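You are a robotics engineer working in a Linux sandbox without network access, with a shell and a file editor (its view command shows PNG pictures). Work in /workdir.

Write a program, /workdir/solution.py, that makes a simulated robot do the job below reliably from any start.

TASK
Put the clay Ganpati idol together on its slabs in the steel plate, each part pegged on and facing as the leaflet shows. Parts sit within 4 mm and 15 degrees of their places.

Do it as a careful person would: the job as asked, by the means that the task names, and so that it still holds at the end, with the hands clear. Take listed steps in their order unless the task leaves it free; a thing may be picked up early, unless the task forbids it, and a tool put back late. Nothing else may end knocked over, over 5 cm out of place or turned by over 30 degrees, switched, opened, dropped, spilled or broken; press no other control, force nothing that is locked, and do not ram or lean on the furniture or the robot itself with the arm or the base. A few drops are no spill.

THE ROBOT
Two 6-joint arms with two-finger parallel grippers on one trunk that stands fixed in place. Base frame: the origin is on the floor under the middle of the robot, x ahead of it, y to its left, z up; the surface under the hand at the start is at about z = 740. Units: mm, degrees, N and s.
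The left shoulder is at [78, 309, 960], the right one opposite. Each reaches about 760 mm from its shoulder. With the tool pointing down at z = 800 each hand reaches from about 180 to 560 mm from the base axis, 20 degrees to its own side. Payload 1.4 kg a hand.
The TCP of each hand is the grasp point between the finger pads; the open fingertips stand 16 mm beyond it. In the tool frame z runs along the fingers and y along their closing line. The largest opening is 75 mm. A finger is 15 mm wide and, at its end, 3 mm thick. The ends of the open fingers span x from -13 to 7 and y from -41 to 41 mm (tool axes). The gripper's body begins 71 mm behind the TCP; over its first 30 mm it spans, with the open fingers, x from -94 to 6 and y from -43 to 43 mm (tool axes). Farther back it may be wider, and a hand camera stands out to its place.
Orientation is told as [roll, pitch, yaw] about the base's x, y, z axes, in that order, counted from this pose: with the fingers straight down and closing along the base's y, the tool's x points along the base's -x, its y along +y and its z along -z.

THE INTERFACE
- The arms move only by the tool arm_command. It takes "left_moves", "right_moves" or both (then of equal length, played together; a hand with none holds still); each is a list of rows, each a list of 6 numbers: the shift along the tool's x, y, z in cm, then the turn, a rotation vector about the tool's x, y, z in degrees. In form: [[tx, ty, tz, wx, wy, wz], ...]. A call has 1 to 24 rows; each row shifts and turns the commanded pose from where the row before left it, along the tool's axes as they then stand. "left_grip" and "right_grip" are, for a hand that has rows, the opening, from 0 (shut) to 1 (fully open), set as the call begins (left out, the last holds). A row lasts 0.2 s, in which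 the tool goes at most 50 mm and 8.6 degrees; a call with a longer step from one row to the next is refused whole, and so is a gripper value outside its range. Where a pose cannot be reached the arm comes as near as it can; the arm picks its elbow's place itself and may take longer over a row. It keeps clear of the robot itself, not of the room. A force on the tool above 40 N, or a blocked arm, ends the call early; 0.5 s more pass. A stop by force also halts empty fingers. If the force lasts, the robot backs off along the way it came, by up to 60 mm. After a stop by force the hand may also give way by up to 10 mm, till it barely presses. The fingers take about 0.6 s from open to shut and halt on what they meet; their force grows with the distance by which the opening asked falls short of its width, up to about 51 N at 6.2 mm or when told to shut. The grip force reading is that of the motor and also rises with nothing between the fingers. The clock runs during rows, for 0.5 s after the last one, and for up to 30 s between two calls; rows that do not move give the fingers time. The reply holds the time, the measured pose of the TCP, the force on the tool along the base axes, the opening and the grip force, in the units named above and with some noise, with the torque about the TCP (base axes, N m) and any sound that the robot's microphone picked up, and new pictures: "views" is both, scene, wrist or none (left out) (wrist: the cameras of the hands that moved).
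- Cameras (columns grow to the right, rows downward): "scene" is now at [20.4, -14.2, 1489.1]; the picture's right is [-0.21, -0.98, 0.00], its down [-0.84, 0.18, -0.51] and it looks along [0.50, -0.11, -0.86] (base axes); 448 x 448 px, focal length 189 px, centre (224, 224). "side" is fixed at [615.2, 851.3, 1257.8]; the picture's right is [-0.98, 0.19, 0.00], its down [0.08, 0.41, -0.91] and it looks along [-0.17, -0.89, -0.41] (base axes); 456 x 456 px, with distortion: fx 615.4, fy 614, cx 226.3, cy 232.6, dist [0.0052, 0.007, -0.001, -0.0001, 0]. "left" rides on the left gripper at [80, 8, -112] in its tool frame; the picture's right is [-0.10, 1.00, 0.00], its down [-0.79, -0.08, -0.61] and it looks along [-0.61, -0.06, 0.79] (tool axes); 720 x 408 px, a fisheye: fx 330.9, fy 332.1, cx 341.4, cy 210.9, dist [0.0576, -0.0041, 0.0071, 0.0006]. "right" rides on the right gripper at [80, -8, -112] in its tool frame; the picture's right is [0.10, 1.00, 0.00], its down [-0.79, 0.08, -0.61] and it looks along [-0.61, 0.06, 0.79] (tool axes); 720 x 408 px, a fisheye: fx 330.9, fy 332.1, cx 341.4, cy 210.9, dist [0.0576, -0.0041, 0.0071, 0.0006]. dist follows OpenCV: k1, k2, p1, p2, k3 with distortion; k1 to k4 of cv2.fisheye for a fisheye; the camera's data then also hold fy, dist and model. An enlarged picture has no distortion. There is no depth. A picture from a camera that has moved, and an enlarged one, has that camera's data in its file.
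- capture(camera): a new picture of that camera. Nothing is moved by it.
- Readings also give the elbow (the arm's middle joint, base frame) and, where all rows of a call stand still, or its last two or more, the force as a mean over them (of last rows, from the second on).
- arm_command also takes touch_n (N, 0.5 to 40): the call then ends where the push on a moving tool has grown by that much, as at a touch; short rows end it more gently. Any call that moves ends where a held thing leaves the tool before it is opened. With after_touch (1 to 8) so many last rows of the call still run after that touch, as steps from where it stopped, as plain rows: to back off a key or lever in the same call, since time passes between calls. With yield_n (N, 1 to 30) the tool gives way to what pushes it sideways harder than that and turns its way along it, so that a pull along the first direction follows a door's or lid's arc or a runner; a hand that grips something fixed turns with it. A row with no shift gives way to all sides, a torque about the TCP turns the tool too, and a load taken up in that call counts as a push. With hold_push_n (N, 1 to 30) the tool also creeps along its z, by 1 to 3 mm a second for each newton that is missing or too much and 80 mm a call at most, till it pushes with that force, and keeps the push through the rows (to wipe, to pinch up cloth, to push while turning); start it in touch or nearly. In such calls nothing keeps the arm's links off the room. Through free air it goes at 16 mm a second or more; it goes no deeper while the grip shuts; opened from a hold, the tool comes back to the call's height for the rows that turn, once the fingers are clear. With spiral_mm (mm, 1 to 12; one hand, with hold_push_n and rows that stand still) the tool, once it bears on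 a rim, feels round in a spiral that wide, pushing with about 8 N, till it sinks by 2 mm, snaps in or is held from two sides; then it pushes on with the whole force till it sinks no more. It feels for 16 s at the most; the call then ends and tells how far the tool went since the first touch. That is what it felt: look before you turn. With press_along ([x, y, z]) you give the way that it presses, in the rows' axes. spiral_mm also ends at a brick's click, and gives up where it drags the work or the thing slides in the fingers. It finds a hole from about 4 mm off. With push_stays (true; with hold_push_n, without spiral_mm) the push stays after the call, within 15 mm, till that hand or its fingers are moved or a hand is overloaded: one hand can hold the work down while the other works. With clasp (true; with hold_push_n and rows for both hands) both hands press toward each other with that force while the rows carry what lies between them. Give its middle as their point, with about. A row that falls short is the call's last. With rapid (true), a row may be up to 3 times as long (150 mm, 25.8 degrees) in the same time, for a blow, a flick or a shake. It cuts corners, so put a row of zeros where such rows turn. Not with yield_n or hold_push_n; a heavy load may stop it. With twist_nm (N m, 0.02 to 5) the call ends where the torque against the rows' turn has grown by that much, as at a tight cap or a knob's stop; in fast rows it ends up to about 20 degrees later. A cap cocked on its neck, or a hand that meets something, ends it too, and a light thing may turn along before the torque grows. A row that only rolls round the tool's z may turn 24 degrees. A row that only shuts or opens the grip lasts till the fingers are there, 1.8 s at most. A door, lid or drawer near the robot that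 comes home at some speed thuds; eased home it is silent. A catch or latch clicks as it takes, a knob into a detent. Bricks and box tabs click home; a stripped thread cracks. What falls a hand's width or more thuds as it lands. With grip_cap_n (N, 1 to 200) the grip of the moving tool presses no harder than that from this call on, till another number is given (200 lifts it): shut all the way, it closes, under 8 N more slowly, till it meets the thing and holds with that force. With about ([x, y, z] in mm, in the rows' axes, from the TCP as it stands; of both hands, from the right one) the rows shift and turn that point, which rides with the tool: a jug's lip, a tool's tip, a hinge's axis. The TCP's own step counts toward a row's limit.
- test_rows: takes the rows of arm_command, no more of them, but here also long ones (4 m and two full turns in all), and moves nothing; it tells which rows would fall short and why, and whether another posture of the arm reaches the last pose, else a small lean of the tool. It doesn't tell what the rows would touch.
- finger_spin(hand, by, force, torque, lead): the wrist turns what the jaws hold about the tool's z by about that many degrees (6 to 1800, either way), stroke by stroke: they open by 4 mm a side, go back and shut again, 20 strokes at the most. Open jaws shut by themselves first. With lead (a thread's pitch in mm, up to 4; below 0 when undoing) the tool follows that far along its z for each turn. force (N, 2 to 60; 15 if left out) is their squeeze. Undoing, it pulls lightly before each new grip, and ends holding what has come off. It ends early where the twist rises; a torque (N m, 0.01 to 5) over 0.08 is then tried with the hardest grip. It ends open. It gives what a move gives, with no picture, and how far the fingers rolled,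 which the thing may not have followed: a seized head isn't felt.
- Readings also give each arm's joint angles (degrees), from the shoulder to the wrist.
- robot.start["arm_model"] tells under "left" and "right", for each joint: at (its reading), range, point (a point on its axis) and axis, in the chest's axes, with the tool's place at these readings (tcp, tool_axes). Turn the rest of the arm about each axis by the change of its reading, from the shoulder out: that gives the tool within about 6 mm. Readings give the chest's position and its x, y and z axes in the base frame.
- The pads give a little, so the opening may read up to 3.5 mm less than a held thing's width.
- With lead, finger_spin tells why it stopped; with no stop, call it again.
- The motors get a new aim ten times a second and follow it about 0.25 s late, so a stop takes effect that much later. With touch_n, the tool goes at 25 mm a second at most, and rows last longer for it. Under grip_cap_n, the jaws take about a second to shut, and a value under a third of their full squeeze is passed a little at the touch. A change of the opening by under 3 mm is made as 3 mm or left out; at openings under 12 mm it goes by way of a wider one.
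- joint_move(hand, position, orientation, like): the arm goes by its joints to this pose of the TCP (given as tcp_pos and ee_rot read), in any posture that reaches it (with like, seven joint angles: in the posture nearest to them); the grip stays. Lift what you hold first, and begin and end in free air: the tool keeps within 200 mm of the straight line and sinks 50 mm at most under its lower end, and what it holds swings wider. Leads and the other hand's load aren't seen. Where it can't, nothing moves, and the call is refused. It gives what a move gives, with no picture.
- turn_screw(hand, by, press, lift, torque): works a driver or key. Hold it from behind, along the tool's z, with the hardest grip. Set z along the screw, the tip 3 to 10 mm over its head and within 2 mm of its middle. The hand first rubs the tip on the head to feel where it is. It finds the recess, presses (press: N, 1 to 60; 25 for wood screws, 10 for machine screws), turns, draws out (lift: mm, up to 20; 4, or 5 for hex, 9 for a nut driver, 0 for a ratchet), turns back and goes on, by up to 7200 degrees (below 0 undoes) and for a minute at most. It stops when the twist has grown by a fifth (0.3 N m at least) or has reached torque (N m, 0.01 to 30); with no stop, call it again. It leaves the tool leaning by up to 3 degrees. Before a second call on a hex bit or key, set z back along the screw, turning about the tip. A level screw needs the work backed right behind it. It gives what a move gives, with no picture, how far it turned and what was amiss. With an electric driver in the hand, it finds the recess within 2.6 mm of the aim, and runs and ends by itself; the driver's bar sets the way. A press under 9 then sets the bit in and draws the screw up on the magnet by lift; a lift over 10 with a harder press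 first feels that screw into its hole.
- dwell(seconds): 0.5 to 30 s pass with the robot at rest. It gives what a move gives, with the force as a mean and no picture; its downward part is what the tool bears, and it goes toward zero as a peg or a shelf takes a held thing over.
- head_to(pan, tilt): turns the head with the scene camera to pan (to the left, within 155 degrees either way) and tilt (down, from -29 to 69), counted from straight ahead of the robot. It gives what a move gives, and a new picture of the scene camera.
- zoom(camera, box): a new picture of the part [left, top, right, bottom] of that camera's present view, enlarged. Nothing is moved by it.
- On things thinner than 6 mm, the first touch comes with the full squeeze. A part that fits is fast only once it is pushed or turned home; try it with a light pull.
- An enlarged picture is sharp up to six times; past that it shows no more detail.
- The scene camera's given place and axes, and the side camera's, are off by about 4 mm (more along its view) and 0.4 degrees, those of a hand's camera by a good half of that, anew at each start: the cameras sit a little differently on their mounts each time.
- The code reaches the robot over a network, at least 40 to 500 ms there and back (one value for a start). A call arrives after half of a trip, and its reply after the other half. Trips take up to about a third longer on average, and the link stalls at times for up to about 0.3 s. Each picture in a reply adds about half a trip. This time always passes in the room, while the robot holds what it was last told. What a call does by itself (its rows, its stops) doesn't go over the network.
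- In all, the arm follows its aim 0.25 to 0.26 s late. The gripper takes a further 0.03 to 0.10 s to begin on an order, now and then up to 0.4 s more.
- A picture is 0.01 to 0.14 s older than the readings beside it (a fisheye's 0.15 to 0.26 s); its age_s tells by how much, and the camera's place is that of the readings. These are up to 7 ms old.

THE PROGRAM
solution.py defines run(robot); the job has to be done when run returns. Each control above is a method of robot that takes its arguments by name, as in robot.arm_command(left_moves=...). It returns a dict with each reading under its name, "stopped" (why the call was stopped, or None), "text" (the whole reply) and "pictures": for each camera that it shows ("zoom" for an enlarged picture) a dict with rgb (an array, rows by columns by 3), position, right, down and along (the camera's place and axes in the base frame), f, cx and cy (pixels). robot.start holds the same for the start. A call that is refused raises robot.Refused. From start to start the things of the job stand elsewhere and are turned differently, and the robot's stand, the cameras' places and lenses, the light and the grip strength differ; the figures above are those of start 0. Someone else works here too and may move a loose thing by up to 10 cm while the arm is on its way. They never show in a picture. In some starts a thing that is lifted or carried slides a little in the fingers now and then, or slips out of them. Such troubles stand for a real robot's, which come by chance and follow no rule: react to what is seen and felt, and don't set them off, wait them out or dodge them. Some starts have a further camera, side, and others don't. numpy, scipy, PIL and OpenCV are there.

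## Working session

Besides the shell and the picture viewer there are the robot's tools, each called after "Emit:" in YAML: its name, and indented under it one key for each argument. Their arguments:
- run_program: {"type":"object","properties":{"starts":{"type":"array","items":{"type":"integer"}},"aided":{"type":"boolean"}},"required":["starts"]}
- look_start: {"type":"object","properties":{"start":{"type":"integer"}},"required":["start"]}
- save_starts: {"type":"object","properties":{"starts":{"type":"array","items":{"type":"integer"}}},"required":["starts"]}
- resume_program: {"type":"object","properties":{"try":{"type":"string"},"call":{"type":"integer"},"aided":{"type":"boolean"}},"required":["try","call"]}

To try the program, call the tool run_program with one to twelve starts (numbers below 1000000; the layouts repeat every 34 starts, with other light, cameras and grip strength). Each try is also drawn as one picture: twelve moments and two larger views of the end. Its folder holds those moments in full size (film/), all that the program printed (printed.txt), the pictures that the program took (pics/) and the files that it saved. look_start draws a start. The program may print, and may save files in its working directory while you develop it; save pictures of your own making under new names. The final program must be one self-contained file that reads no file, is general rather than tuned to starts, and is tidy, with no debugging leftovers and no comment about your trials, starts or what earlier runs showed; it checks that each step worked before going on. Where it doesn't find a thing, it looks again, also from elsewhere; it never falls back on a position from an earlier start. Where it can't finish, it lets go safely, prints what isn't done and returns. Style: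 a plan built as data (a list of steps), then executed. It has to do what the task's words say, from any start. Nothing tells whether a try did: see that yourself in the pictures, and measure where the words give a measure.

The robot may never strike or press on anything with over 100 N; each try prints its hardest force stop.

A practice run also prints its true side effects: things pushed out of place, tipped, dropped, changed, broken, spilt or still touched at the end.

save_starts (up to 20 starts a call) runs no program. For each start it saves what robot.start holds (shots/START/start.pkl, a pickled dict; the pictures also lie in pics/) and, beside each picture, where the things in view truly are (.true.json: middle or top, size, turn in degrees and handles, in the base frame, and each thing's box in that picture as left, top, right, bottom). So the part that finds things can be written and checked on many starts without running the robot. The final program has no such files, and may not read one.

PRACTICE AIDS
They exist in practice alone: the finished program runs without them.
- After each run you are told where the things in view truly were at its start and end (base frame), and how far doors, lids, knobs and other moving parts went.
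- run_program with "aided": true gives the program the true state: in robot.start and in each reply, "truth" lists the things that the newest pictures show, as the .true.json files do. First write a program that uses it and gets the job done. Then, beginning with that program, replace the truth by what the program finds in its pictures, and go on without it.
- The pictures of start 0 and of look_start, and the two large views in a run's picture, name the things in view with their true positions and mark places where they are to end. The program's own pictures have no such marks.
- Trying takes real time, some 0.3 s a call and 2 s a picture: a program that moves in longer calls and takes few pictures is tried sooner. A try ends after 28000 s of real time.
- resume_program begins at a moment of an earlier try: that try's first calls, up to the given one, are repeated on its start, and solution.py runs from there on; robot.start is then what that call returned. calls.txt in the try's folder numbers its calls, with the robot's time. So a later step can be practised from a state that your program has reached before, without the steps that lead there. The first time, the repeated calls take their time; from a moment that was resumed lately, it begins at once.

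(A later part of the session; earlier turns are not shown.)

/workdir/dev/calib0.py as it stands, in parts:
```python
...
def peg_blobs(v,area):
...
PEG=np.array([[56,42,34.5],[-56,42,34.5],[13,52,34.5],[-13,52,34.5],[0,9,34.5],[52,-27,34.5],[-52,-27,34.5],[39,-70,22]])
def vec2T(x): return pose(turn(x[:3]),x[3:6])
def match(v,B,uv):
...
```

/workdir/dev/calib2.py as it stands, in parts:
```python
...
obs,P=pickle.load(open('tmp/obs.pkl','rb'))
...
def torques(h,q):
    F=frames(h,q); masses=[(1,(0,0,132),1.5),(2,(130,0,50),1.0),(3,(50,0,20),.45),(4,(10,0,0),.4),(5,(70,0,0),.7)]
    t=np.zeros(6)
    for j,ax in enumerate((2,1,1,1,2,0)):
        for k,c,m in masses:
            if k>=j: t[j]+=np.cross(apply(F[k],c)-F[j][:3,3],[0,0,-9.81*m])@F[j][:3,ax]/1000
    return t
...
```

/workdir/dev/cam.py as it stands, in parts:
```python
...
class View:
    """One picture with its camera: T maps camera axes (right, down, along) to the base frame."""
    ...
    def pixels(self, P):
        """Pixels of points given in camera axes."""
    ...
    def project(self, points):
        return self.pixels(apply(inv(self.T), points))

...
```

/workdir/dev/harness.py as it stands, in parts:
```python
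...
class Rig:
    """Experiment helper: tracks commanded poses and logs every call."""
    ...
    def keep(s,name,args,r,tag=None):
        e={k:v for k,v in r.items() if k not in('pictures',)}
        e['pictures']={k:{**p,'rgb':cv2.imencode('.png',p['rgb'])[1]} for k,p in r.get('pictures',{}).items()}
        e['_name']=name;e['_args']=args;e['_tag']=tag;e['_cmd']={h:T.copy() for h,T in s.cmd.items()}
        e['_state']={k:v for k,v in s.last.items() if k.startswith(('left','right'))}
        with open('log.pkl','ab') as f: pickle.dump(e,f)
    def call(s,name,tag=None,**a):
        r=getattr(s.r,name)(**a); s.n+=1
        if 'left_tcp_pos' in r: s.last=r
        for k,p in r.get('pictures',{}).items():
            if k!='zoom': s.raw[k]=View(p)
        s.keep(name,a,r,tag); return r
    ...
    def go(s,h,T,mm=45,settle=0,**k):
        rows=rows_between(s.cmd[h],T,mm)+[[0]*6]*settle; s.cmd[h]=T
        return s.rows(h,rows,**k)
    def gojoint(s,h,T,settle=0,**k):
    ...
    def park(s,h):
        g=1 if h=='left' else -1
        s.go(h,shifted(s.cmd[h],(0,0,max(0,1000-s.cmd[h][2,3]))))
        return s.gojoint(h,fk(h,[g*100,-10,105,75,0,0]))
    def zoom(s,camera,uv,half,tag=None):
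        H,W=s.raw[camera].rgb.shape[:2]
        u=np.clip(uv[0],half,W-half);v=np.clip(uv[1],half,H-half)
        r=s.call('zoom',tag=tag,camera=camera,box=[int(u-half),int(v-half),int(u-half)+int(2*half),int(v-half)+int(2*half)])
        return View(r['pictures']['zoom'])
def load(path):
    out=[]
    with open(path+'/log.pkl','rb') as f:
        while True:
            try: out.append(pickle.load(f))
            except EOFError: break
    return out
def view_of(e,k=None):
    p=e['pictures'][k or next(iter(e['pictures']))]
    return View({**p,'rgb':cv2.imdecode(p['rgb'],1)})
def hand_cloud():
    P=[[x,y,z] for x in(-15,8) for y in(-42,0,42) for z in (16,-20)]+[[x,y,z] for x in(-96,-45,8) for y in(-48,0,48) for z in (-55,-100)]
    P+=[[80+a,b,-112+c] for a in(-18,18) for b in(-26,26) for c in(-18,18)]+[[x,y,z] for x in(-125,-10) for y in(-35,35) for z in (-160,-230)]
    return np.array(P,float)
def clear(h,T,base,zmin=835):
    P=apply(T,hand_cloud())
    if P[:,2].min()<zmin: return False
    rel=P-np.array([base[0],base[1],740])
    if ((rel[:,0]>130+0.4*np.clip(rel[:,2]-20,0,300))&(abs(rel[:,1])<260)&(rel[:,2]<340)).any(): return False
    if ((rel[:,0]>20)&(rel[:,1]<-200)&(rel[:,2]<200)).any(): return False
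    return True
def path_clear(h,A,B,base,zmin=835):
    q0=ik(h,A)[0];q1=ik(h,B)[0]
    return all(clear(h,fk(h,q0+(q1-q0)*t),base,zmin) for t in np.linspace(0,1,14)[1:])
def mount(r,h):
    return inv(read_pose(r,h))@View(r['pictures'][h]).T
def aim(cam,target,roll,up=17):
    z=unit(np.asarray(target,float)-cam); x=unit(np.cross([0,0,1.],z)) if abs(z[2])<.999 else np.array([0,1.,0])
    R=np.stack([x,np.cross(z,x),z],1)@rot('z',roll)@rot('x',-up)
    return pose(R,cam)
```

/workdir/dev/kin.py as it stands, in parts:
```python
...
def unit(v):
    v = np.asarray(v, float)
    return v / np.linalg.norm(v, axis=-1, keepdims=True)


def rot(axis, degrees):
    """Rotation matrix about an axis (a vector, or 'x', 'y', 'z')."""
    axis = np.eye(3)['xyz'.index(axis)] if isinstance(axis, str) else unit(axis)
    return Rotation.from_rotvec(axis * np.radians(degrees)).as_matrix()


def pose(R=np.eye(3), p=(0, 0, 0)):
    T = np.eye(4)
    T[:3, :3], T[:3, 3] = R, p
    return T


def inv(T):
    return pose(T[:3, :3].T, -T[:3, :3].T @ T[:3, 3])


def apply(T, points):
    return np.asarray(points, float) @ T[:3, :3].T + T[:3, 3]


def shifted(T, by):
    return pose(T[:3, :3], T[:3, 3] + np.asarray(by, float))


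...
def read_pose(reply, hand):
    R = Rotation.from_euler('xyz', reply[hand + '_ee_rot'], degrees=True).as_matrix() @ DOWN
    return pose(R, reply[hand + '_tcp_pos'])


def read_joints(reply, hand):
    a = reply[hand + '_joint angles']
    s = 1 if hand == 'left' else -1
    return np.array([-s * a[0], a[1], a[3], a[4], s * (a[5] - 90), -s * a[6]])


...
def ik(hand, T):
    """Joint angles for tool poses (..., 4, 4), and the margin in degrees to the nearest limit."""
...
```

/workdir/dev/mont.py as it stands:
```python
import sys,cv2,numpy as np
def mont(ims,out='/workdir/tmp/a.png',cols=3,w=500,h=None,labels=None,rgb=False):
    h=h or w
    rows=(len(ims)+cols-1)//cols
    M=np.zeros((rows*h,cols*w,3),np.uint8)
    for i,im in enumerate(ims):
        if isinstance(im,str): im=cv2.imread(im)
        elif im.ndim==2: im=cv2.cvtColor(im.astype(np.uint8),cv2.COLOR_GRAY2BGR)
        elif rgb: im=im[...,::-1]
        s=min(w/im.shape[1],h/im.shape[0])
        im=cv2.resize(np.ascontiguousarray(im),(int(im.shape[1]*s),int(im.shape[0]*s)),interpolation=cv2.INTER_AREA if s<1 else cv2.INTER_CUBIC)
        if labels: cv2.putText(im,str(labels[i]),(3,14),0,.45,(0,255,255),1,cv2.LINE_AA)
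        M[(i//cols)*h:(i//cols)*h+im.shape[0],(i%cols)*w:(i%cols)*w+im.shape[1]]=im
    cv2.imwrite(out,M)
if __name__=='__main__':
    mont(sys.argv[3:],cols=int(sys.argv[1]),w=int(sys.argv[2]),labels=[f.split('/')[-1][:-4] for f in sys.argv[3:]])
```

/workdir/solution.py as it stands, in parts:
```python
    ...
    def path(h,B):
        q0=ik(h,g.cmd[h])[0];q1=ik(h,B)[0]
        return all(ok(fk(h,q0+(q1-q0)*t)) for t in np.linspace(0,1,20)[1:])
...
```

```bash
cd /workdir; rm -rf runs/00[5-7]*/pics
cat > dev/extract.py <<'EOF'
import sys; sys.path.insert(0,'/workdir/dev')
from calib0 import *
from calib2 import torques
import calib0
calib0.PEG[:]=[[55.6,42,34.6],[-55.6,42,34.6],[12.9,51.9,34.6],[-12.9,51.9,34.6],[0,9.15,34.6],[51.6,-26.5,34.5],[-51.6,-26.5,34.5],[39.8,-72.2,20.9]]
SAG=np.array([0,.035,-.02,.5,.1,0])
def run(s):
    L=load(f'runs/007_start{s}'); b=L[0]['truth'][0]; B0=pose(rot('z',b['yaw']),[*b['centre'][:2],740])
    M={h:inv(read_pose(L[0],h))@view_of(L[0],h).T for h in ('left','right')}
    def joints(e,v,h):
        q=ik(h,v.T@inv(M[h]))[0]; lag=ik(h,e['_cmd'][h])[0]-q
        return q+SAG*torques(h,q)+np.array([-.1,-.04,0,0,0,-.04])*np.tanh(lag/.1)
    obs=[]
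    for e in L:
        if e['_tag'] in (('zoom','left'),('zoom','right'),'base'):
            v=view_of(e); sc=v.f[0]/np.linalg.norm(B0[:3,3]-v.T[:3,3])
            m=match(v,B0,peg_blobs(v,45*sc*sc))
            if m is None or len(m[0])<5: continue
            h='scene' if e['_tag']=='base' else e['_tag'][1]
            obs.append((h,v,m,joints(e,v,h) if h!='scene' else None,sc))
    def cam(x,h,q,v):
        if h=='scene': return v.T@vec2T(x[27:33])
        o=3 if h=='left' else 15
        return fk(h,q+x[o:o+6])@M[h]@vec2T(x[o+6:o+12])
    base=lambda x:B0@pose(rot('z',x[2]),[x[0],x[1],0])
    sig=np.r_[.5,.5,.4,[1,1,1,2,2,3,.15,.15,.15,1.5,1.5,4]*2,.3,.3,.3,3,3,8]
    def f(x):
        r=[((v.pixels(apply(inv(cam(x,h,q,v))@base(x),PEG[m[0]]))-m[1])/sc/.4).ravel() for h,v,m,q,sc in obs]
        return np.r_[np.concatenate(r),x/sig]
    r=least_squares(f,np.zeros(33),loss='soft_l1'); x=r.x
    print(s,len(obs),'rms %.2f'%(np.median(abs(r.fun[:-33]))*.6),x[3:9],x[12:15],x[15:21],x[24:27],flush=True)
    out=[]
    for e in L:
        t=e['_tag']
        if t in('tile','base') or (t and t[0] in('part','zoom')):
            v=view_of(e); h='scene' if t in('tile','base') else t[1]; q=joints(e,v,h) if h!='scene' else None
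            p=e['pictures']['zoom']
            T=cam(x,h,q,v)
            out.append(dict(start=s,h=h,idx=t[2] if t[0]=='part' else None,png=p['rgb'],T=T,f=p['f'],c=(p['cx'],p['cy']),truth=e['truth'],
               tool=None if h=='scene' else fk(h,q+x[(3 if h=='left' else 15):][:6])))
    pickle.dump(dict(views=out,truth=L[0]['truth'],B=base(x),x=x),open(f'tmp/views_{s}.pkl','wb'))
if __name__=='__main__':
    for s in sys.argv[1:]: run(int(s))
EOF
(python3 dev/extract.py 0 1 3 4 5 6 & python3 dev/extract.py 7 10 14 15 17 19; wait) 2>&1 | grep -v Warn
```

```text
7 21 rms 0.52 [-1.62  0.27 -1.05 -1.98 -0.49  1.1 ] [-2.11 -1.12 -0.56] [-1.86 -0.74  0.23  1.67 -0.54 -1.08] [ 0.35 -4.05  2.9 ]
0 21 rms 0.55 [-0.42 -0.96  0.49 -1.36  1.92  0.06] [-0.18 -5.96  6.24] [ 0.84 -1.82  0.98 -2.22 -1.5  -4.99] [-2.19  0.05  3.7 ]
10 21 rms 0.57 [ 0.9  -0.36  0.04 -0.63 -0.87 -1.06] [-2.09 -2.79  7.55] [ 0.33 -0.5  -0.17 -1.88  0.23 -3.68] [ 1.36 -0.06 -0.72]
1 20 rms 0.42 [ 1.35 -0.4   0.01 -0.77 -2.15 -1.65] [-1.61 -0.94  2.93] [-0.88 -1.1   0.22 -1.17  1.69 -2.87] [-0.26 -3.54  5.56]
14 20 rms 0.56 [ 0.33 -0.26  0.15 -1.37  0.51 -3.72] [-0.08 -2.51  2.33] [ 1.14 -0.88 -0.32 -1.08 -3.61 -1.19] [-0.58 -3.75  1.43]
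3 21 rms 0.58 [ 1.09 -0.35 -0.37 -1.61 -0.31  0.47] [-1.1  -2.35  5.42] [ 0.32 -1.62  0.49 -3.74 -0.4   0.52] [-1.   -4.05 -2.8 ]
15 21 rms 0.49 [ 0.5  -0.04 -0.39  3.53  3.25  2.13] [ 2.97 -3.89  5.98] [ 1.27 -1.06  0.41  0.21 -0.54  0.94] [-0.43 -4.75  5.79]
4 20 rms 0.56 [ 1.35  0.49 -0.4   2.59  1.07  2.36] [ 1.02 -3.05  2.04] [ 2.06 -2.94  2.21 -2.63 -1.12 -0.7 ] [ 0.6  -2.99 -0.95]
17 21 rms 0.56 [ 1.29 -0.22 -0.11  0.02 -1.1  -1.73] [-1.27  0.73  2.13] [ 0.68 -1.36  0.34 -1.69 -0.71 -5.46] [ 2.62 -0.72  5.94]
5 21 rms 0.41 [ 1.18  0.64 -0.8   4.06 -0.33  1.73] [ 2.02 -0.5   6.94] [ 0.75 -1.24  0.71  0.46 -0.8  -1.52] [ 0.74 -0.7   4.17]
19 21 rms 0.41 [-0.98 -0.32 -0.39  1.62  3.59 -1.26] [-1.89 -2.92  8.39] [-0.2  -1.1   0.77  1.15 -0.91  1.82] [-0.73 -4.92  5.67]
6 21 rms 0.51 [-3.56 -0.43 -0.11 -2.65  2.37 -1.34] [ 1.91 -0.9  -3.07] [-3.85 -1.35  1.59  3.87  1.73 -1.92] [-0.23 -4.5  -0.67]
```

```bash
cd /workdir; cat > dev/calib3.py <<'EOF'
import sys,os; sys.path.insert(0,'/workdir/dev')
from calib0 import *
from calib2 import torques
import calib0
calib0.PEG[:]=[[55.6,42,34.6],[-55.6,42,34.6],[12.9,51.9,34.6],[-12.9,51.9,34.6],[0,9.15,34.6],[51.6,-26.5,34.5],[-51.6,-26.5,34.5],[39.8,-72.2,20.9]]
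if not os.path.exists('tmp/obs3.pkl'):
  R=[]
  for run in ['006_start2','006_start9','006_start13']+[f'007_start{s}' for s in (0,1,3,4,5,6,7,10,14,15,17,19)]:
    L=load('runs/'+run); b=L[0]['truth'][0]; B0=pose(rot('z',b['yaw']),[*b['centre'][:2],740]); d=dict(B=B0)
    for h in ('left','right'):
        M=inv(read_pose(L[0],h))@view_of(L[0],h).T; O=[]
        for e in L:
            if e['_tag']==('zoom',h):
                v=view_of(e); sc=v.f[0]/np.linalg.norm(B0[:3,3]-v.T[:3,3]); m=match(v,B0,peg_blobs(v,45*sc*sc))
                if m is None or len(m[0])<5: continue
                q=ik(h,v.T@inv(M))[0]; uv=np.zeros((8,2)); w=np.zeros(8); uv[m[0]]=(m[1]-v.c)/v.f; w[m[0]]=v.f[0]/sc
                O.append((q,torques(h,q),ik(h,e['_cmd'][h])[0]-q,uv,w,read_joints(e['_state'],h)))
        d[h]=(M,[np.array(a) for a in zip(*O)])
    R.append(d)
  pickle.dump(R,open('tmp/obs3.pkl','wb'))
R=pickle.load(open('tmp/obs3.pkl','rb'))
def fkv(h,q):
    T=np.tile(pose(p=SHOULDER[h]),(len(q),1,1))
    for ax,a,off in zip((2,1,1,1,2,0),(q-[0,0,90,0,0,0]).T,((0,0,0),(20,0,0),(0,0,264),(245,0,60),(74,0,0),(0,0,0))):
        J=np.tile(pose(p=off),(len(q),1,1)); i,j=(ax+1)%3,(ax+2)%3; c,s=np.cos(np.radians(a)),np.sin(np.radians(a))
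        J[:,i,i]=J[:,j,j]=c;J[:,i,j]=-s;J[:,j,i]=s; T=T@J
    return T@pose(FLANGE,(166.3,0,-44))
sig=np.r_[.4,.4,.3,[1,1,1,2,2,3,.15,.15,.15,1.5,1.5,4]*2]
def res(d,x,g,raw=False):
    B=d['B']@pose(rot('z',x[2]),[x[0],x[1],0]); P=apply(B,PEG*[1+g[0],1+g[0],1]+[0,g[2],g[1]]); r=[]
    for h,o in (('left',3),('right',15)):
        M,(q,t,lag,uv,w,qj)=d[h]
        qq=q+x[o:o+6]+t*np.r_[0,g[3:7],0]+g[7:13]*np.tanh(lag/.15)+g[13:19]*lag+np.tanh(t/.05)*np.r_[0,0,0,g[19:21],0]
        C=fkv(h,qq)@M@vec2T(x[o+6:o+12]); p=np.einsum('nji,nkj->nki',C[:,:3,:3],P[None]-C[:,None,:3,3])
        r.append(((p[...,:2]/p[...,2:]-uv)*w[...,None])[w>0].ravel())
    r=np.concatenate(r)
    return r if raw else np.r_[r/.4/2,x/sig]
g=np.zeros(21); X=[np.zeros(27) for d in R]; np.set_printoptions(precision=3)
for it in range(6):
    H=np.eye(21)*1e-2;b=np.zeros(21); keep=[]
    for d,x in zip(R,X):
        z=np.r_[x,g]; f=lambda z:res(d,z[:27],z[27:]); r=f(z); J=np.stack([(f(z+e*1e-4)-r)/1e-4 for e in np.eye(48)],1)
        w=1/np.sqrt(1+r**2); w[-27:]=1; A=J.T@(J*w[:,None]); c=J.T@(r*w); Ai=np.linalg.inv(A[:27,:27])
        H+=A[27:,27:]-A[27:,:27]@Ai@A[:27,27:]; b+=c[27:]-A[27:,:27]@Ai@c[:27]; keep.append((Ai,A[:27,27:],c[:27]))
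    dg=-np.linalg.solve(H,b)*(it>0); g+=dg
    for x,(Ai,Ab,c) in zip(X,keep): x-=Ai@(c+Ab@dg)
    print(it,np.median(abs(np.concatenate([res(d,x,g,True) for d,x in zip(R,X)])))*1.5)
print(g);print(np.sqrt(np.diag(np.linalg.inv(H))))
X=np.array(X); Y=np.r_[X[:,3:15],X[:,15:]]; print(Y.mean(0));print(Y.std(0)); print(X[:,:3].mean(0),X[:,:3].std(0))
print([round(np.median(abs(res(d,x,g,True)))*1.5,2) for d,x in zip(R,X)])
EOF
python3 dev/calib3.py 2>&1 | grep -v Warn
```

```text
0 1.2519937166304447
1 0.7182556882249246
2 0.655469146598314
3 0.6460480413590879
4 0.6433084146096975
5 0.643894352887662
[ 0.012 -2.654  0.484  0.033  0.013  0.205 -0.312 -0.011 -0.017  0.013 -0.004  0.108  0.06  -0.373 -0.047 -0.088 -0.105 -0.178 -0.452  0.111  0.112]
[0.001 0.362 0.24  0.004 0.008 0.033 0.085 0.008 0.006 0.004 0.007 0.009 0.04  0.031 0.014 0.011 0.019 0.028 0.107 0.007 0.007]
[ 0.088 -0.359  0.224  0.067 -0.006 -0.179 -0.038 -0.013 -0.016  0.184 -0.404 -1.138]
[0.804 0.634 0.51  1.367 1.637 2.354 0.208 0.134 0.108 1.368 2.627 4.298]
[ 0.032 -0.005 -0.113] [1.01  2.535 0.605]
[np.float64(0.53), np.float64(0.52), np.float64(0.62), np.float64(0.68), np.float64(0.71), np.float64(0.87), np.float64(0.9), np.float64(0.56), np.float64(0.95), np.float64(0.92), np.float64(0.75), np.float64(0.85), np.float64(0.52), np.float64(0.72), np.float64(0.63)]
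```

```bash
cd /workdir; cat > dev/calib4.py <<'EOF'
import sys; sys.path.insert(0,'/workdir/dev')
from calib0 import *
import calib0
PEG=np.array([[55.6,42,34.6],[-55.6,42,34.6],[12.9,51.9,34.6],[-12.9,51.9,34.6],[0,9.15,34.6],[51.6,-26.5,34.5],[-51.6,-26.5,34.5],[39.8,-72.2,20.9]])*[1.012,1.012,1]+[0,.5,-2.6]
R=pickle.load(open('tmp/obs3.pkl','rb'))
np.set_printoptions(precision=2)
def fkv(h,q,e):
    T=np.tile(pose(p=SHOULDER[h]),(len(q),1,1))
    for k,(ax,a,off) in enumerate(zip((2,1,1,1,2,0),(q-[0,0,90,0,0,0]).T,((0,0,0),(20,0,0),(0,0,264),(245,0,60),(74,0,0),(0,0,0)))):
        J=np.tile(pose(p=off),(len(q),1,1)); i,j=(ax+1)%3,(ax+2)%3; c,s=np.cos(np.radians(a)),np.sin(np.radians(a))
        J[:,i,i]=J[:,j,j]=c;J[:,i,j]=-s;J[:,j,i]=s; T=T@pose(p=off)@vec2T(e[k])@pose(p=-np.array(off))@J
    return T@pose(FLANGE,(166.3,0,-44))
def test(name,n,prior,dq=lambda x,q,t,lag:0,geo=lambda x:np.zeros((6,6)),show=False):
  out=[]
  for d in R[:3]:
    for h in ('left','right'):
      M,(q,t,lag,uv,w,qj)=d[h]; P=apply(d['B'],PEG)
      def res(x):
        qq=q+x[:6]+t*[0,.033,0,.3,0,0]+lag*[-.37,-.07,-.07,-.1,-.1,-.2]+np.tanh(t/.05)*[0,0,0,.1,.1,0]+dq(x[15:],q,t,lag)
        C=fkv(h,qq,geo(x[15:]))@M@vec2T(x[6:12]); p=np.einsum('nji,nkj->nki',C[:,:3,:3],P[None]+x[12:15]-C[:,None,:3,3])
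        return (p[...,:2]/p[...,2:]-uv)*w[...,None]
      sig=np.r_[1,1,1,2,2,3,.15,.15,.15,1.5,1.5,4,1,1,.3,np.ones(n)*prior]; errs=[]
      for k in range(4):
        tr=np.arange(len(q))%4!=k
        r=least_squares(lambda x:np.r_[res(x)[tr].ravel()/.8,x/sig],np.zeros(15+n),loss='soft_l1')
        errs.append(res(r.x)[~tr][w[~tr]>0].ravel())
      out.append(np.median(abs(np.concatenate(errs)))*1.5)
      if show: print('   ',r.x[15:])
  print(name,np.array(out),np.mean(out).round(2),flush=True)
test('base',0,1)
test('gain',6,.5,dq=lambda x,q,t,lag:x*q/57)
test('sin1',12,.3,dq=lambda x,q,t,lag:x[:6]*np.sin(np.radians(q))+x[6:]*np.cos(np.radians(q)))
test('sin2',12,.2,dq=lambda x,q,t,lag:x[:6]*np.sin(np.radians(2*q))+x[6:]*np.cos(np.radians(2*q)))
test('lag',6,.3,dq=lambda x,q,t,lag:x*lag)
test('sag',6,np.array([1,.03,.05,.5,.5,1]),dq=lambda x,q,t,lag:x*t)
test('len',18,1.5,geo=lambda x:np.c_[np.zeros((6,3)),x.reshape(6,3)])
test('tilt',18,.3,geo=lambda x:np.c_[x.reshape(6,3),np.zeros((6,3))],show=False)
EOF
python3 dev/calib4.py 2>&1 | grep -v Warn
```

```text
base [0.59 0.67 0.78 0.71 0.66 0.58] 0.67
gain [0.6  0.82 0.77 0.68 0.77 0.64] 0.71
sin1 [0.63 0.83 0.82 0.63 0.65 0.61] 0.7
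sin2 [0.66 0.83 0.86 0.63 0.66 0.63] 0.71
lag [0.6  0.77 0.69 0.7  0.68 0.68] 0.69
sag [0.61 0.7  0.72 0.67 0.72 0.63] 0.67
len [0.56 0.77 0.62 0.71 0.73 0.63] 0.67
tilt [0.56 0.66 0.66 0.75 0.61 0.64] 0.65
```

```bash
cd /workdir; cat > solution.py <<'EOF'
import sys; sys.path.insert(0,'/workdir/dev')
from harness import *
def run(robot):
    g=Rig(robot); rng=np.random.default_rng(1)
    g.park('left');g.park('right')
    base=np.array(robot.start['truth'][0]['centre'])
    h='right'; M=mount(robot.start,h); n=0
    for _ in range(40000):
            el=rng.uniform(30,88);az=rng.uniform(0,360);d=rng.uniform(170,230)
            c=base+d*np.array([np.cos(np.radians(el))*np.cos(np.radians(az)),np.cos(np.radians(el))*np.sin(np.radians(az)),np.sin(np.radians(el))])
            T=aim(c,base+rng.normal(0,10,3),rng.uniform(-180,180),rng.uniform(15,22))@inv(M)
            if ik(h,T)[1]<6 or not clear(h,T,base) or not path_clear(h,g.cmd[h],T,base): continue
            if apply(T,hand_cloud())[:,0].min()<170: continue
            g.gojoint(h,T,views='wrist',tag=('raw',h))
            v=g.raw[h]
            def z(k): g.zoom(h,v.project(base),min(200,331*110/d+12),tag=('zoom',n,k))
            z(0);z(1);g.call('dwell',seconds=1);z(2);g.call('dwell',seconds=2);z(3)
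            for k,dd in enumerate([(0,0,10),(0,0,-10),(0,10,0),(0,-10,0),(10,0,0),(-10,0,0)]):
                g.go(h,shifted(g.cmd[h],dd),settle=4);z(4+k)
            n+=1
            if n>=8: break
EOF
```

```text
(no output)
```

Emit:
run_program:
  starts: [13]
  aided: true

```text
start 13: the program ran to its end; ended at 159 s after 159 calls; force stops 0; side effects: none; picture: runs/008_start13/film.png
truly, at the start (base frame, mm): idol base middle [422.0, -149.0, 760.0], turned -91.0 degrees; belly ball middle [428.0, 90.0, 780.0], turned -90.0 degrees; chest piece middle [428.0, -385.0, 773.0], turned -78.0 degrees; right leg middle [268.0, 84.0, 769.0], turned 159.0 degrees; blessing arm middle [406.0, 272.0, 776.0], turned 175.0 degrees; bolster middle [369.0, 349.0, 751.0], turned 153.0 degrees; ear middle [280.0, 248.0, 773.0], turned -142.0 degrees; left leg middle [300.0, -369.0, 769.0], turned 6.0 degrees; open-handed arm middle [302.0, -481.0, 776.0], turned -90.0 degrees; bolster middle [396.0, -491.0, 763.0], turned -119.0 degrees; ear middle [453.0, -520.0, 773.0], turned -90.0 degrees; elephant head middle [505.0, 60.0, 778.0], turned -3.0 degrees; trunk middle [517.0, 169.0, 771.0], turned -41.0 degrees; crown middle [523.0, -360.0, 774.0], turned -90.0 degrees; little modak middle [383.0, -548.0, 763.0], turned -11.0 degrees; little mouse middle [283.0, 361.0, 749.0], turned -58.0 degrees
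truly, at the end (base frame, mm): idol base middle [422.0, -149.0, 760.0], turned -91.0 degrees; belly ball middle [428.0, 90.0, 780.0], turned -90.0 degrees; chest piece middle [428.0, -385.0, 773.0], turned -78.0 degrees; right leg middle [268.0, 84.0, 769.0], turned 159.0 degrees; blessing arm middle [406.0, 272.0, 776.0], turned 175.0 degrees; bolster middle [369.0, 349.0, 751.0], turned 153.0 degrees; ear middle [280.0, 248.0, 773.0], turned -142.0 degrees; left leg middle [300.0, -369.0, 769.0], turned 6.0 degrees; open-handed arm middle [302.0, -481.0, 776.0], turned -90.0 degrees; bolster middle [396.0, -491.0, 763.0], turned -119.0 degrees; ear middle [453.0, -520.0, 773.0], turned -90.0 degrees; elephant head middle [505.0, 60.0, 778.0], turned -3.0 degrees; trunk middle [517.0, 169.0, 771.0], turned -41.0 degrees; crown middle [523.0, -360.0, 774.0], turned -90.0 degrees; little modak middle [383.0, -548.0, 763.0], turned -11.0 degrees; little mouse middle [283.0, 361.0, 749.0], turned -58.0 degrees
```

```bash
cd /workdir; cat > tmp/v.py <<'EOF'
import sys; sys.path.insert(0,'/workdir/dev')
from calib0 import *
PEG[:]=np.array([[55.6,42,34.6],[-55.6,42,34.6],[12.9,51.9,34.6],[-12.9,51.9,34.6],[0,9.15,34.6],[51.6,-26.5,34.5],[-51.6,-26.5,34.5],[39.8,-72.2,20.9]])*[1.012,1.012,1]+[0,.5,-2.6]
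np.set_printoptions(precision=2)
L=load('runs/008_start13'); b=L[0]['truth'][0]; B=pose(rot('z',b['yaw']),[*b['centre'][:2],740]); M=inv(read_pose(L[0],'right'))@view_of(L[0],'right').T
for e in L:
    if e['_tag'] and e['_tag'][0]=='zoom' and e['_tag'][1]<4:
        v=view_of(e); sc=v.f[0]/np.linalg.norm(B[:3,3]-v.T[:3,3]); m=match(v,B,peg_blobs(v,45*sc*sc))
        C0=inv(v.T)@B
        r=least_squares(lambda x:(v.pixels(apply(C0@vec2T(x),PEG[m[0]]))-m[1]).ravel(),np.zeros(6)); T=B@inv(C0@vec2T(r.x))@inv(M); Tr=v.T@inv(M); Tc=e['_cmd']['right']
        q=ik('right',Tr)[0]; dq=ik('right',T)[0]-q; dp=T[:3,3]-Tr[:3,3]
        if e['_tag'][2]==0: print()
        print(e['_tag'][2],len(m[0]),'true-read',dp,dq,'lag',ik('right',Tc)[0]-q)
EOF
python3 tmp/v.py 2>&1 | grep -v Warn
```

```text
0 6 true-read [-4.15 -3.37 -1.69] [ 0.22  0.52 -0.7   2.   -1.77  2.8 ] lag [ 0.06  0.29  0.19 -0.34  0.13 -0.36]
1 6 true-read [-4.5  -2.78 -1.77] [ 0.3   0.55 -0.74  2.05 -1.7   2.76] lag [ 0.06  0.29  0.2  -0.34  0.11 -0.34]
2 6 true-read [-4.5  -2.85 -1.7 ] [ 0.29  0.55 -0.75  2.08 -1.69  2.75] lag [ 0.06  0.27  0.19 -0.33  0.1  -0.34]
3 6 true-read [-4.44 -2.85 -1.76] [ 0.28  0.57 -0.76  2.08 -1.68  2.74] lag [ 0.05  0.28  0.18 -0.34  0.11 -0.34]
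4 7 true-read [-4.26 -3.19 -1.9 ] [ 0.21  0.75 -0.99  2.32 -1.62  2.62] lag [ 0.03 -0.49 -0.48  0.52  0.07 -0.26]
5 6 true-read [-4.59 -2.84 -1.91] [ 0.28  0.52 -0.67  1.99 -1.66  2.73] lag [ 0.08  0.33 -0.02  0.11  0.08 -0.19]
6 6 true-read [-4.08 -3.26 -1.85] [ 0.19  0.55 -0.71  1.98 -1.6   2.65] lag [ 0.21  0.41 -0.79  0.23 -0.2   0.24]
7 6 true-read [-4.82 -1.88 -2.17] [ 0.43  0.65 -0.77  2.03 -1.65  2.69] lag [-0.15 -0.22 -0.2   0.11  0.13 -0.26]
8 6 true-read [-5.05 -1.61 -1.93] [ 0.52  0.51 -0.66  1.95 -1.79  2.77] lag [-0.07  0.48 -0.54  0.49  0.2  -0.2 ]
9 7 true-read [-4.1  -3.36 -2.14] [ 0.15  0.78 -0.97  2.26 -1.56  2.57] lag [ 0.26 -0.37 -0.1  -0.02 -0.    0.27]

0 8 true-read [ 0.86 -2.67 -1.47] [ 0.2   1.01 -1.72  2.23 -1.52  2.03] lag [-0.13  0.32 -0.32  0.18  0.16 -0.02]
1 8 true-read [ 1.18 -2.52 -1.36] [ 0.25  0.96 -1.7   2.21 -1.58  2.52] lag [-0.11  0.3  -0.32  0.16  0.15 -0.01]
2 8 true-read [ 1.33 -2.49 -1.38] [ 0.25  0.95 -1.68  2.17 -1.57  2.67] lag [-0.1   0.29 -0.31  0.14  0.15  0.02]
3 8 true-read [ 1.28 -2.53 -1.36] [ 0.24  0.94 -1.67  2.17 -1.57  2.67] lag [-0.09  0.28 -0.28  0.14  0.15  0.01]
4 8 true-read [ 1.67 -2.74 -1.67] [ 0.19  1.08 -1.77  2.17 -1.52  2.62] lag [-0.11 -0.38 -0.45  0.2   0.13 -0.04]
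5 8 true-read [ 1.32 -2.67 -0.98] [ 0.22  0.95 -1.79  2.34 -1.58  2.69] lag [-0.1   0.27  0.21 -0.33  0.13 -0.03]
6 8 true-read [ 1.59 -4.43 -1.36] [-0.05  0.91 -1.63  2.22 -1.56  2.61] lag [ 0.08  0.34  0.02 -0.58  0.16  0.19]
7 8 true-read [ 1.1  -2.5  -1.26] [ 0.25  0.88 -1.6   2.15 -1.58  2.69] lag [-0.16  0.18  0.27 -0.36  0.14 -0.17]
8 8 true-read [ 1.48 -2.3  -1.22] [ 0.26  0.98 -1.79  2.23 -1.56  2.7 ] lag [-0.08  0.42 -0.38  0.05  0.14 -0.15]
9 8 true-read [ 1.12 -3.21 -1.55] [ 0.13  0.95 -1.63  2.2  -1.54  2.66] lag [-0.   -0.61  0.34 -0.6   0.13  0.02]

0 8 true-read [-0.22 -3.11 -0.94] [-0.1   0.93 -1.26  2.14 -1.11  2.53] lag [ 0.27 -0.3   0.35 -0.71 -0.34 -0.35]
1 8 true-read [-0.19 -3.09 -0.89] [-0.07  0.98 -1.36  2.23 -1.15  2.47] lag [ 0.28 -0.31  0.35 -0.71 -0.35 -0.35]
2 8 true-read [-0.27 -3.21 -0.91] [-0.09  0.94 -1.29  2.18 -1.14  2.44] lag [ 0.26 -0.31  0.36 -0.72 -0.35 -0.37]
3 8 true-read [-0.25 -3.2  -0.93] [-0.09  0.94 -1.28  2.16 -1.14  2.43] lag [ 0.25 -0.3   0.34 -0.72 -0.35 -0.37]
4 8 true-read [-0.39 -2.93 -0.85] [-0.05  0.91 -1.25  2.13 -1.12  2.46] lag [ 0.29 -0.35 -0.29 -0.08 -0.34 -0.28]
5 8 true-read [-0.35 -3.07 -0.78] [-0.06  0.84 -1.18  2.07 -1.15  2.46] lag [ 0.16  0.42  0.09 -0.47 -0.19 -0.25]
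6 8 true-read [-0.22 -3.59 -0.86] [-0.14  0.83 -1.16  2.06 -1.11  2.35] lag [ 0.16  0.4  -0.46 -0.02 -0.24  0.18]
7 8 true-read [-0.88 -1.85 -0.94] [ 0.18  0.89 -1.21  2.1  -1.21  2.46] lag [-0.19 -0.24  0.1  -0.34  0.09 -0.28]
8 8 true-read [-0.91 -2.   -0.67] [ 0.14  0.86 -1.27  2.2  -1.19  2.44] lag [-0.2   0.51 -0.29 -0.03  0.21 -0.34]
9 8 true-read [-0.33 -3.22 -0.8 ] [-0.08  0.95 -1.33  2.25 -1.16  2.44] lag [ 0.15 -0.38  0.19 -0.37  0.07  0.17]

0 8 true-read [-4.6  -0.82 -2.13] [ 0.4   0.8  -1.12  2.57 -1.43  2.99] lag [-0.13 -0.15 -0.05 -0.02  0.24 -0.22]
1 8 true-read [-4.5  -0.86 -1.79] [ 0.45  0.69 -1.04  2.48 -1.51  2.8 ] lag [-0.11 -0.15 -0.05 -0.03  0.22 -0.24]
2 8 true-read [-4.43 -0.91 -1.75] [ 0.47  0.64 -0.98  2.39 -1.56  2.72] lag [-0.11 -0.13 -0.07 -0.02  0.2  -0.26]
3 8 true-read [-4.39 -0.97 -1.73] [ 0.45  0.68 -1.03  2.46 -1.54  2.7 ] lag [-0.11 -0.13 -0.07 -0.02  0.2  -0.26]
4 8 true-read [-5.49 -0.88 -1.05] [ 0.57  0.36 -0.79  2.45 -1.68  2.8 ] lag [-0.04 -0.07 -0.69  0.49  0.22 -0.16]
5 7 true-read [-3.29 -1.23 -2.02] [ 0.3   0.92 -1.27  2.49 -1.4   2.6 ] lag [-0.15  0.83 -0.22  0.05  0.23 -0.18]
6 8 true-read [-4.33 -2.47 -1.37] [ 0.23  0.53 -0.94  2.5  -1.53  2.7 ] lag [ 0.12  0.53 -0.73  0.16 -0.14  0.28]
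7 8 true-read [-4.3  -0.92 -1.96] [ 0.46  0.71 -1.01  2.39 -1.55  2.69] lag [-0.19  0.02 -0.2   0.06  0.25 -0.22]
8 7 true-read [-3.77 -0.89 -2.07] [ 0.36  0.83 -1.17  2.44 -1.39  2.6 ] lag [-0.16  0.55 -0.74  0.53  0.31 -0.23]
9 8 true-read [-3.81 -2.15 -2.08] [ 0.2   0.77 -1.07  2.42 -1.45  2.65] lag [ 0.12 -0.2  -0.14  0.07  0.11  0.2 ]
```

```bash
cd /workdir
sed -i 's/^SAG=.*/calib0.PEG[:]=calib0.PEG*[1.012,1.012,1]+[0,.5,-2.6]/; s/return q+SAG.*/t=torques(h,q); return q+t*[0,.033,0,.3,0,0]+lag*[-.37,-.07,-.07,-.1,-.1,-.2]+np.tanh(t\/.05)*[0,0,0,.1,.1,0]/; s/sig=np.r_\[.5,.5,.4,/sig=np.r_[.4,.4,.3,/' dev/extract.py
(python3 dev/extract.py 0 1 3 4 5 6 & python3 dev/extract.py 7 10 14 15 17 19; wait) 2>&1 | grep -v Warn | cut -c1-20 | tr '\n' ' '
cat > dev/data.py <<'EOF'
import sys; sys.path.insert(0,'/workdir/dev')
from harness import *
from mont import mont
STARTS=[0,1,3,4,5,6,7,10,14,15,17,19]
KIND={1:'belly',2:'chest',3:'rleg',4:'bless',5:'bolster',6:'ear',7:'lleg',8:'open',9:'bolster',10:'ear',11:'head',12:'trunk',13:'crown',14:'modak',15:'mouse',16:'halo'}
def mkview(d,img=True):
    v=View(dict(rgb=cv2.imdecode(d['png'],1) if img else None,right=d['T'][:3,0],down=d['T'][:3,1],along=d['T'][:3,2],position=d['T'][:3,3],f=d['f'],cx=d['c'][0],cy=d['c'][1]))
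    return v
def start_data(s):
    D=pickle.load(open(f'/workdir/tmp/views_{s}.pkl','rb')); t=D['truth']; o=t[8]
    c=np.array(o['centre'])+rot('z',o['yaw']+90)@[236,-13,0]
    D['truth']=t+[dict(name='halo',centre=[c[0],c[1],831],yaw=o['yaw'],tilt=0)]
    return D
def crop(v,c,half,size=300):
    """Upright virtual pinhole view centred on c."""
    z=unit(np.asarray(c,float)-v.T[:3,3]); x=unit(np.cross(z,[0,0,1.])); R=np.stack([x,np.cross(z,x),z],1)
    f=size/2/half*np.linalg.norm(np.asarray(c)-v.T[:3,3]); K=np.array([[f,0,size/2-.5],[0,f,size/2-.5],[0,0,1]]); K0=np.array([[v.f[0],0,v.c[0]-.5],[0,v.f[1],v.c[1]-.5],[0,0,1]])
    H=K@R.T@v.T[:3,:3]@np.linalg.inv(K0); k=v.f[0]/f
    im=cv2.warpPerspective(cv2.GaussianBlur(v.rgb,(0,0),max(.3,k*.4)),H,(size,size))
    return View(dict(rgb=im,right=R[:,0],down=R[:,1],along=R[:,2],position=v.T[:3,3],f=f,cx=size/2,cy=size/2))
EOF
cat > tmp/v.py <<'EOF'
import sys; sys.path.insert(0,'/workdir/dev')
from data import *
kinds=sys.argv[1:]; C={k:[] for k in kinds}
for s in STARTS:
    D=start_data(s)
    for d in D['views']:
        if d['idx'] and KIND[d['idx']] in kinds:
            t=D['truth'][d['idx']]
            if t['tilt']>8 and KIND[d['idx']]!='trunk': continue
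            r=rot('z',-t['yaw'])@unit(d['T'][:3,3]-t['centre']); C[KIND[d['idx']]].append((r,d,t,s))
ims=[];lab=[]
for k in kinds:
  for az,el in ((-90,10),(0,10),(90,10),(180,10),(-90,85),(-45,40)):
    w=rot('z',az)@rot('y',-el)@[1,0,0]; r,d,t,s=max(C[k],key=lambda c:c[0]@w-(.03 if c[3] in(0,6,7,14,19) else 0))
    half=max(t.get('size',[170]))*.62+3; v=crop(mkview(d),t['centre'],half,280); im=v.rgb.copy(); T=pose(rot('z',t['yaw']),t['centre'])
    for a,c in zip(np.eye(3),((255,0,0),(0,255,0),(0,0,255))):
        p=v.project(apply(T,[[0,0,0],a*10])).astype(int); cv2.line(im,tuple(p[0]),tuple(p[1]),c,1)
    ims.append(im);lab.append('%s az%.0f el%.0f w%.0f'%(k,np.degrees(np.arctan2(r[1],r[0])),np.degrees(np.arcsin(r[2])),2*half))
mont(ims,cols=6,w=280,labels=lab,rgb=True)
EOF
python3 tmp/v.py chest rleg lleg bless open
```

```text
0 21 rms 0.46 [-0.63 7 21 rms 0.52 [-1.71 1 20 rms 0.54 [ 1.16 10 21 rms 0.48 [ 0.9 3 21 rms 0.60 [ 1.02 14 20 rms 0.53 [ 0.2 4 20 rms 0.46 [ 1.49 15 21 rms 0.36 [ 0.3 5 21 rms 0.38 [ 1.17 17 21 rms 0.45 [ 1.2 6 21 rms 0.42 [-3.48 19 21 rms 0.42 [-0.9 
```

View /workdir/tmp/a.png

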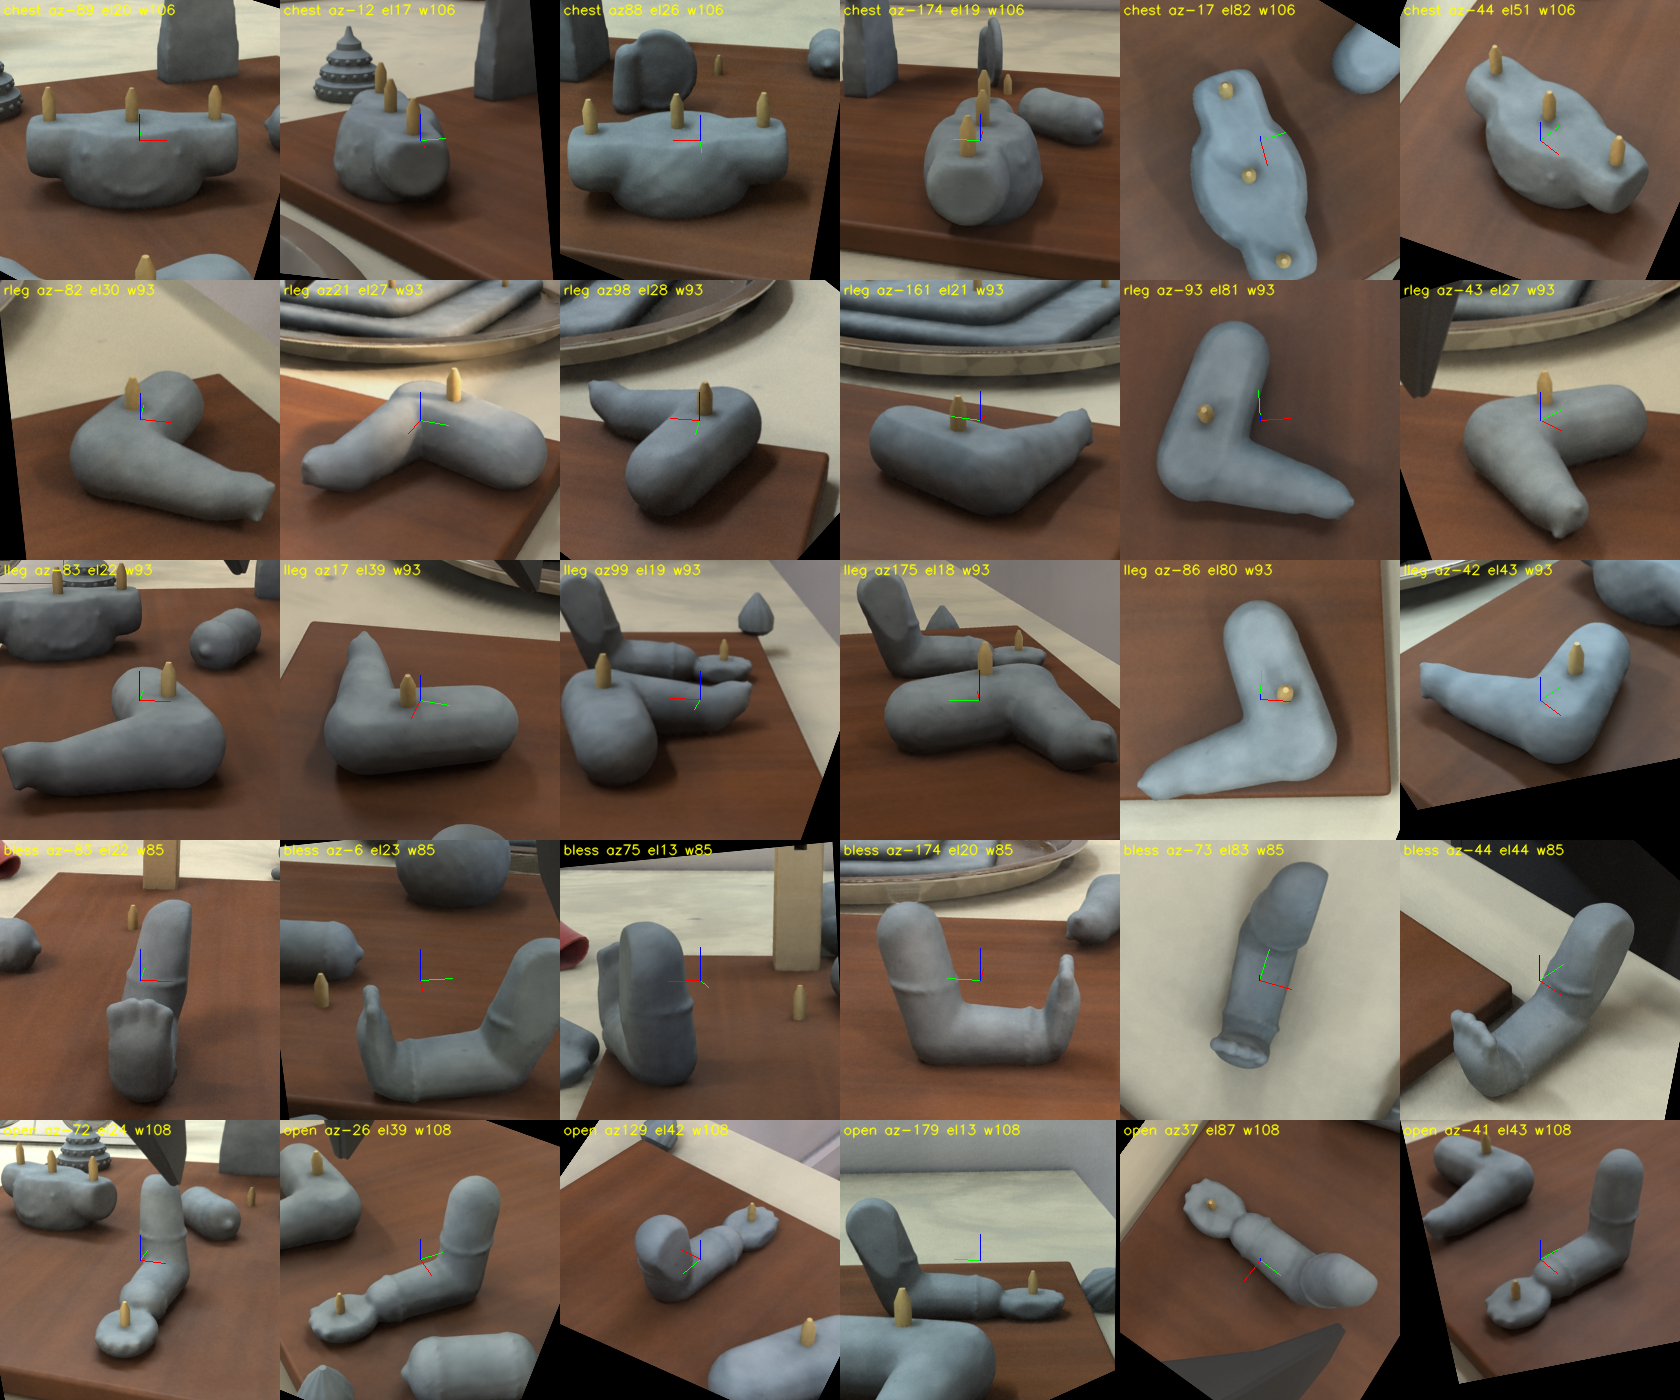

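```bash
cd /workdir; python3 tmp/v.py head ear mouse halo; cp tmp/a.png tmp/b.png; sed -e 's/((-90,10),(0,10),(90,10),(180,10),(-90,85),(-45,40))/((0,10),(90,10),(-90,80)) if k!="trunk" else ((-90,10),(0,10),(90,10),(180,10),(-90,85),(-45,40))/' tmp/v.py > tmp/v2.py; python3 tmp/v2.py trunk belly bolster crown modak
```

```text
(no output)
```

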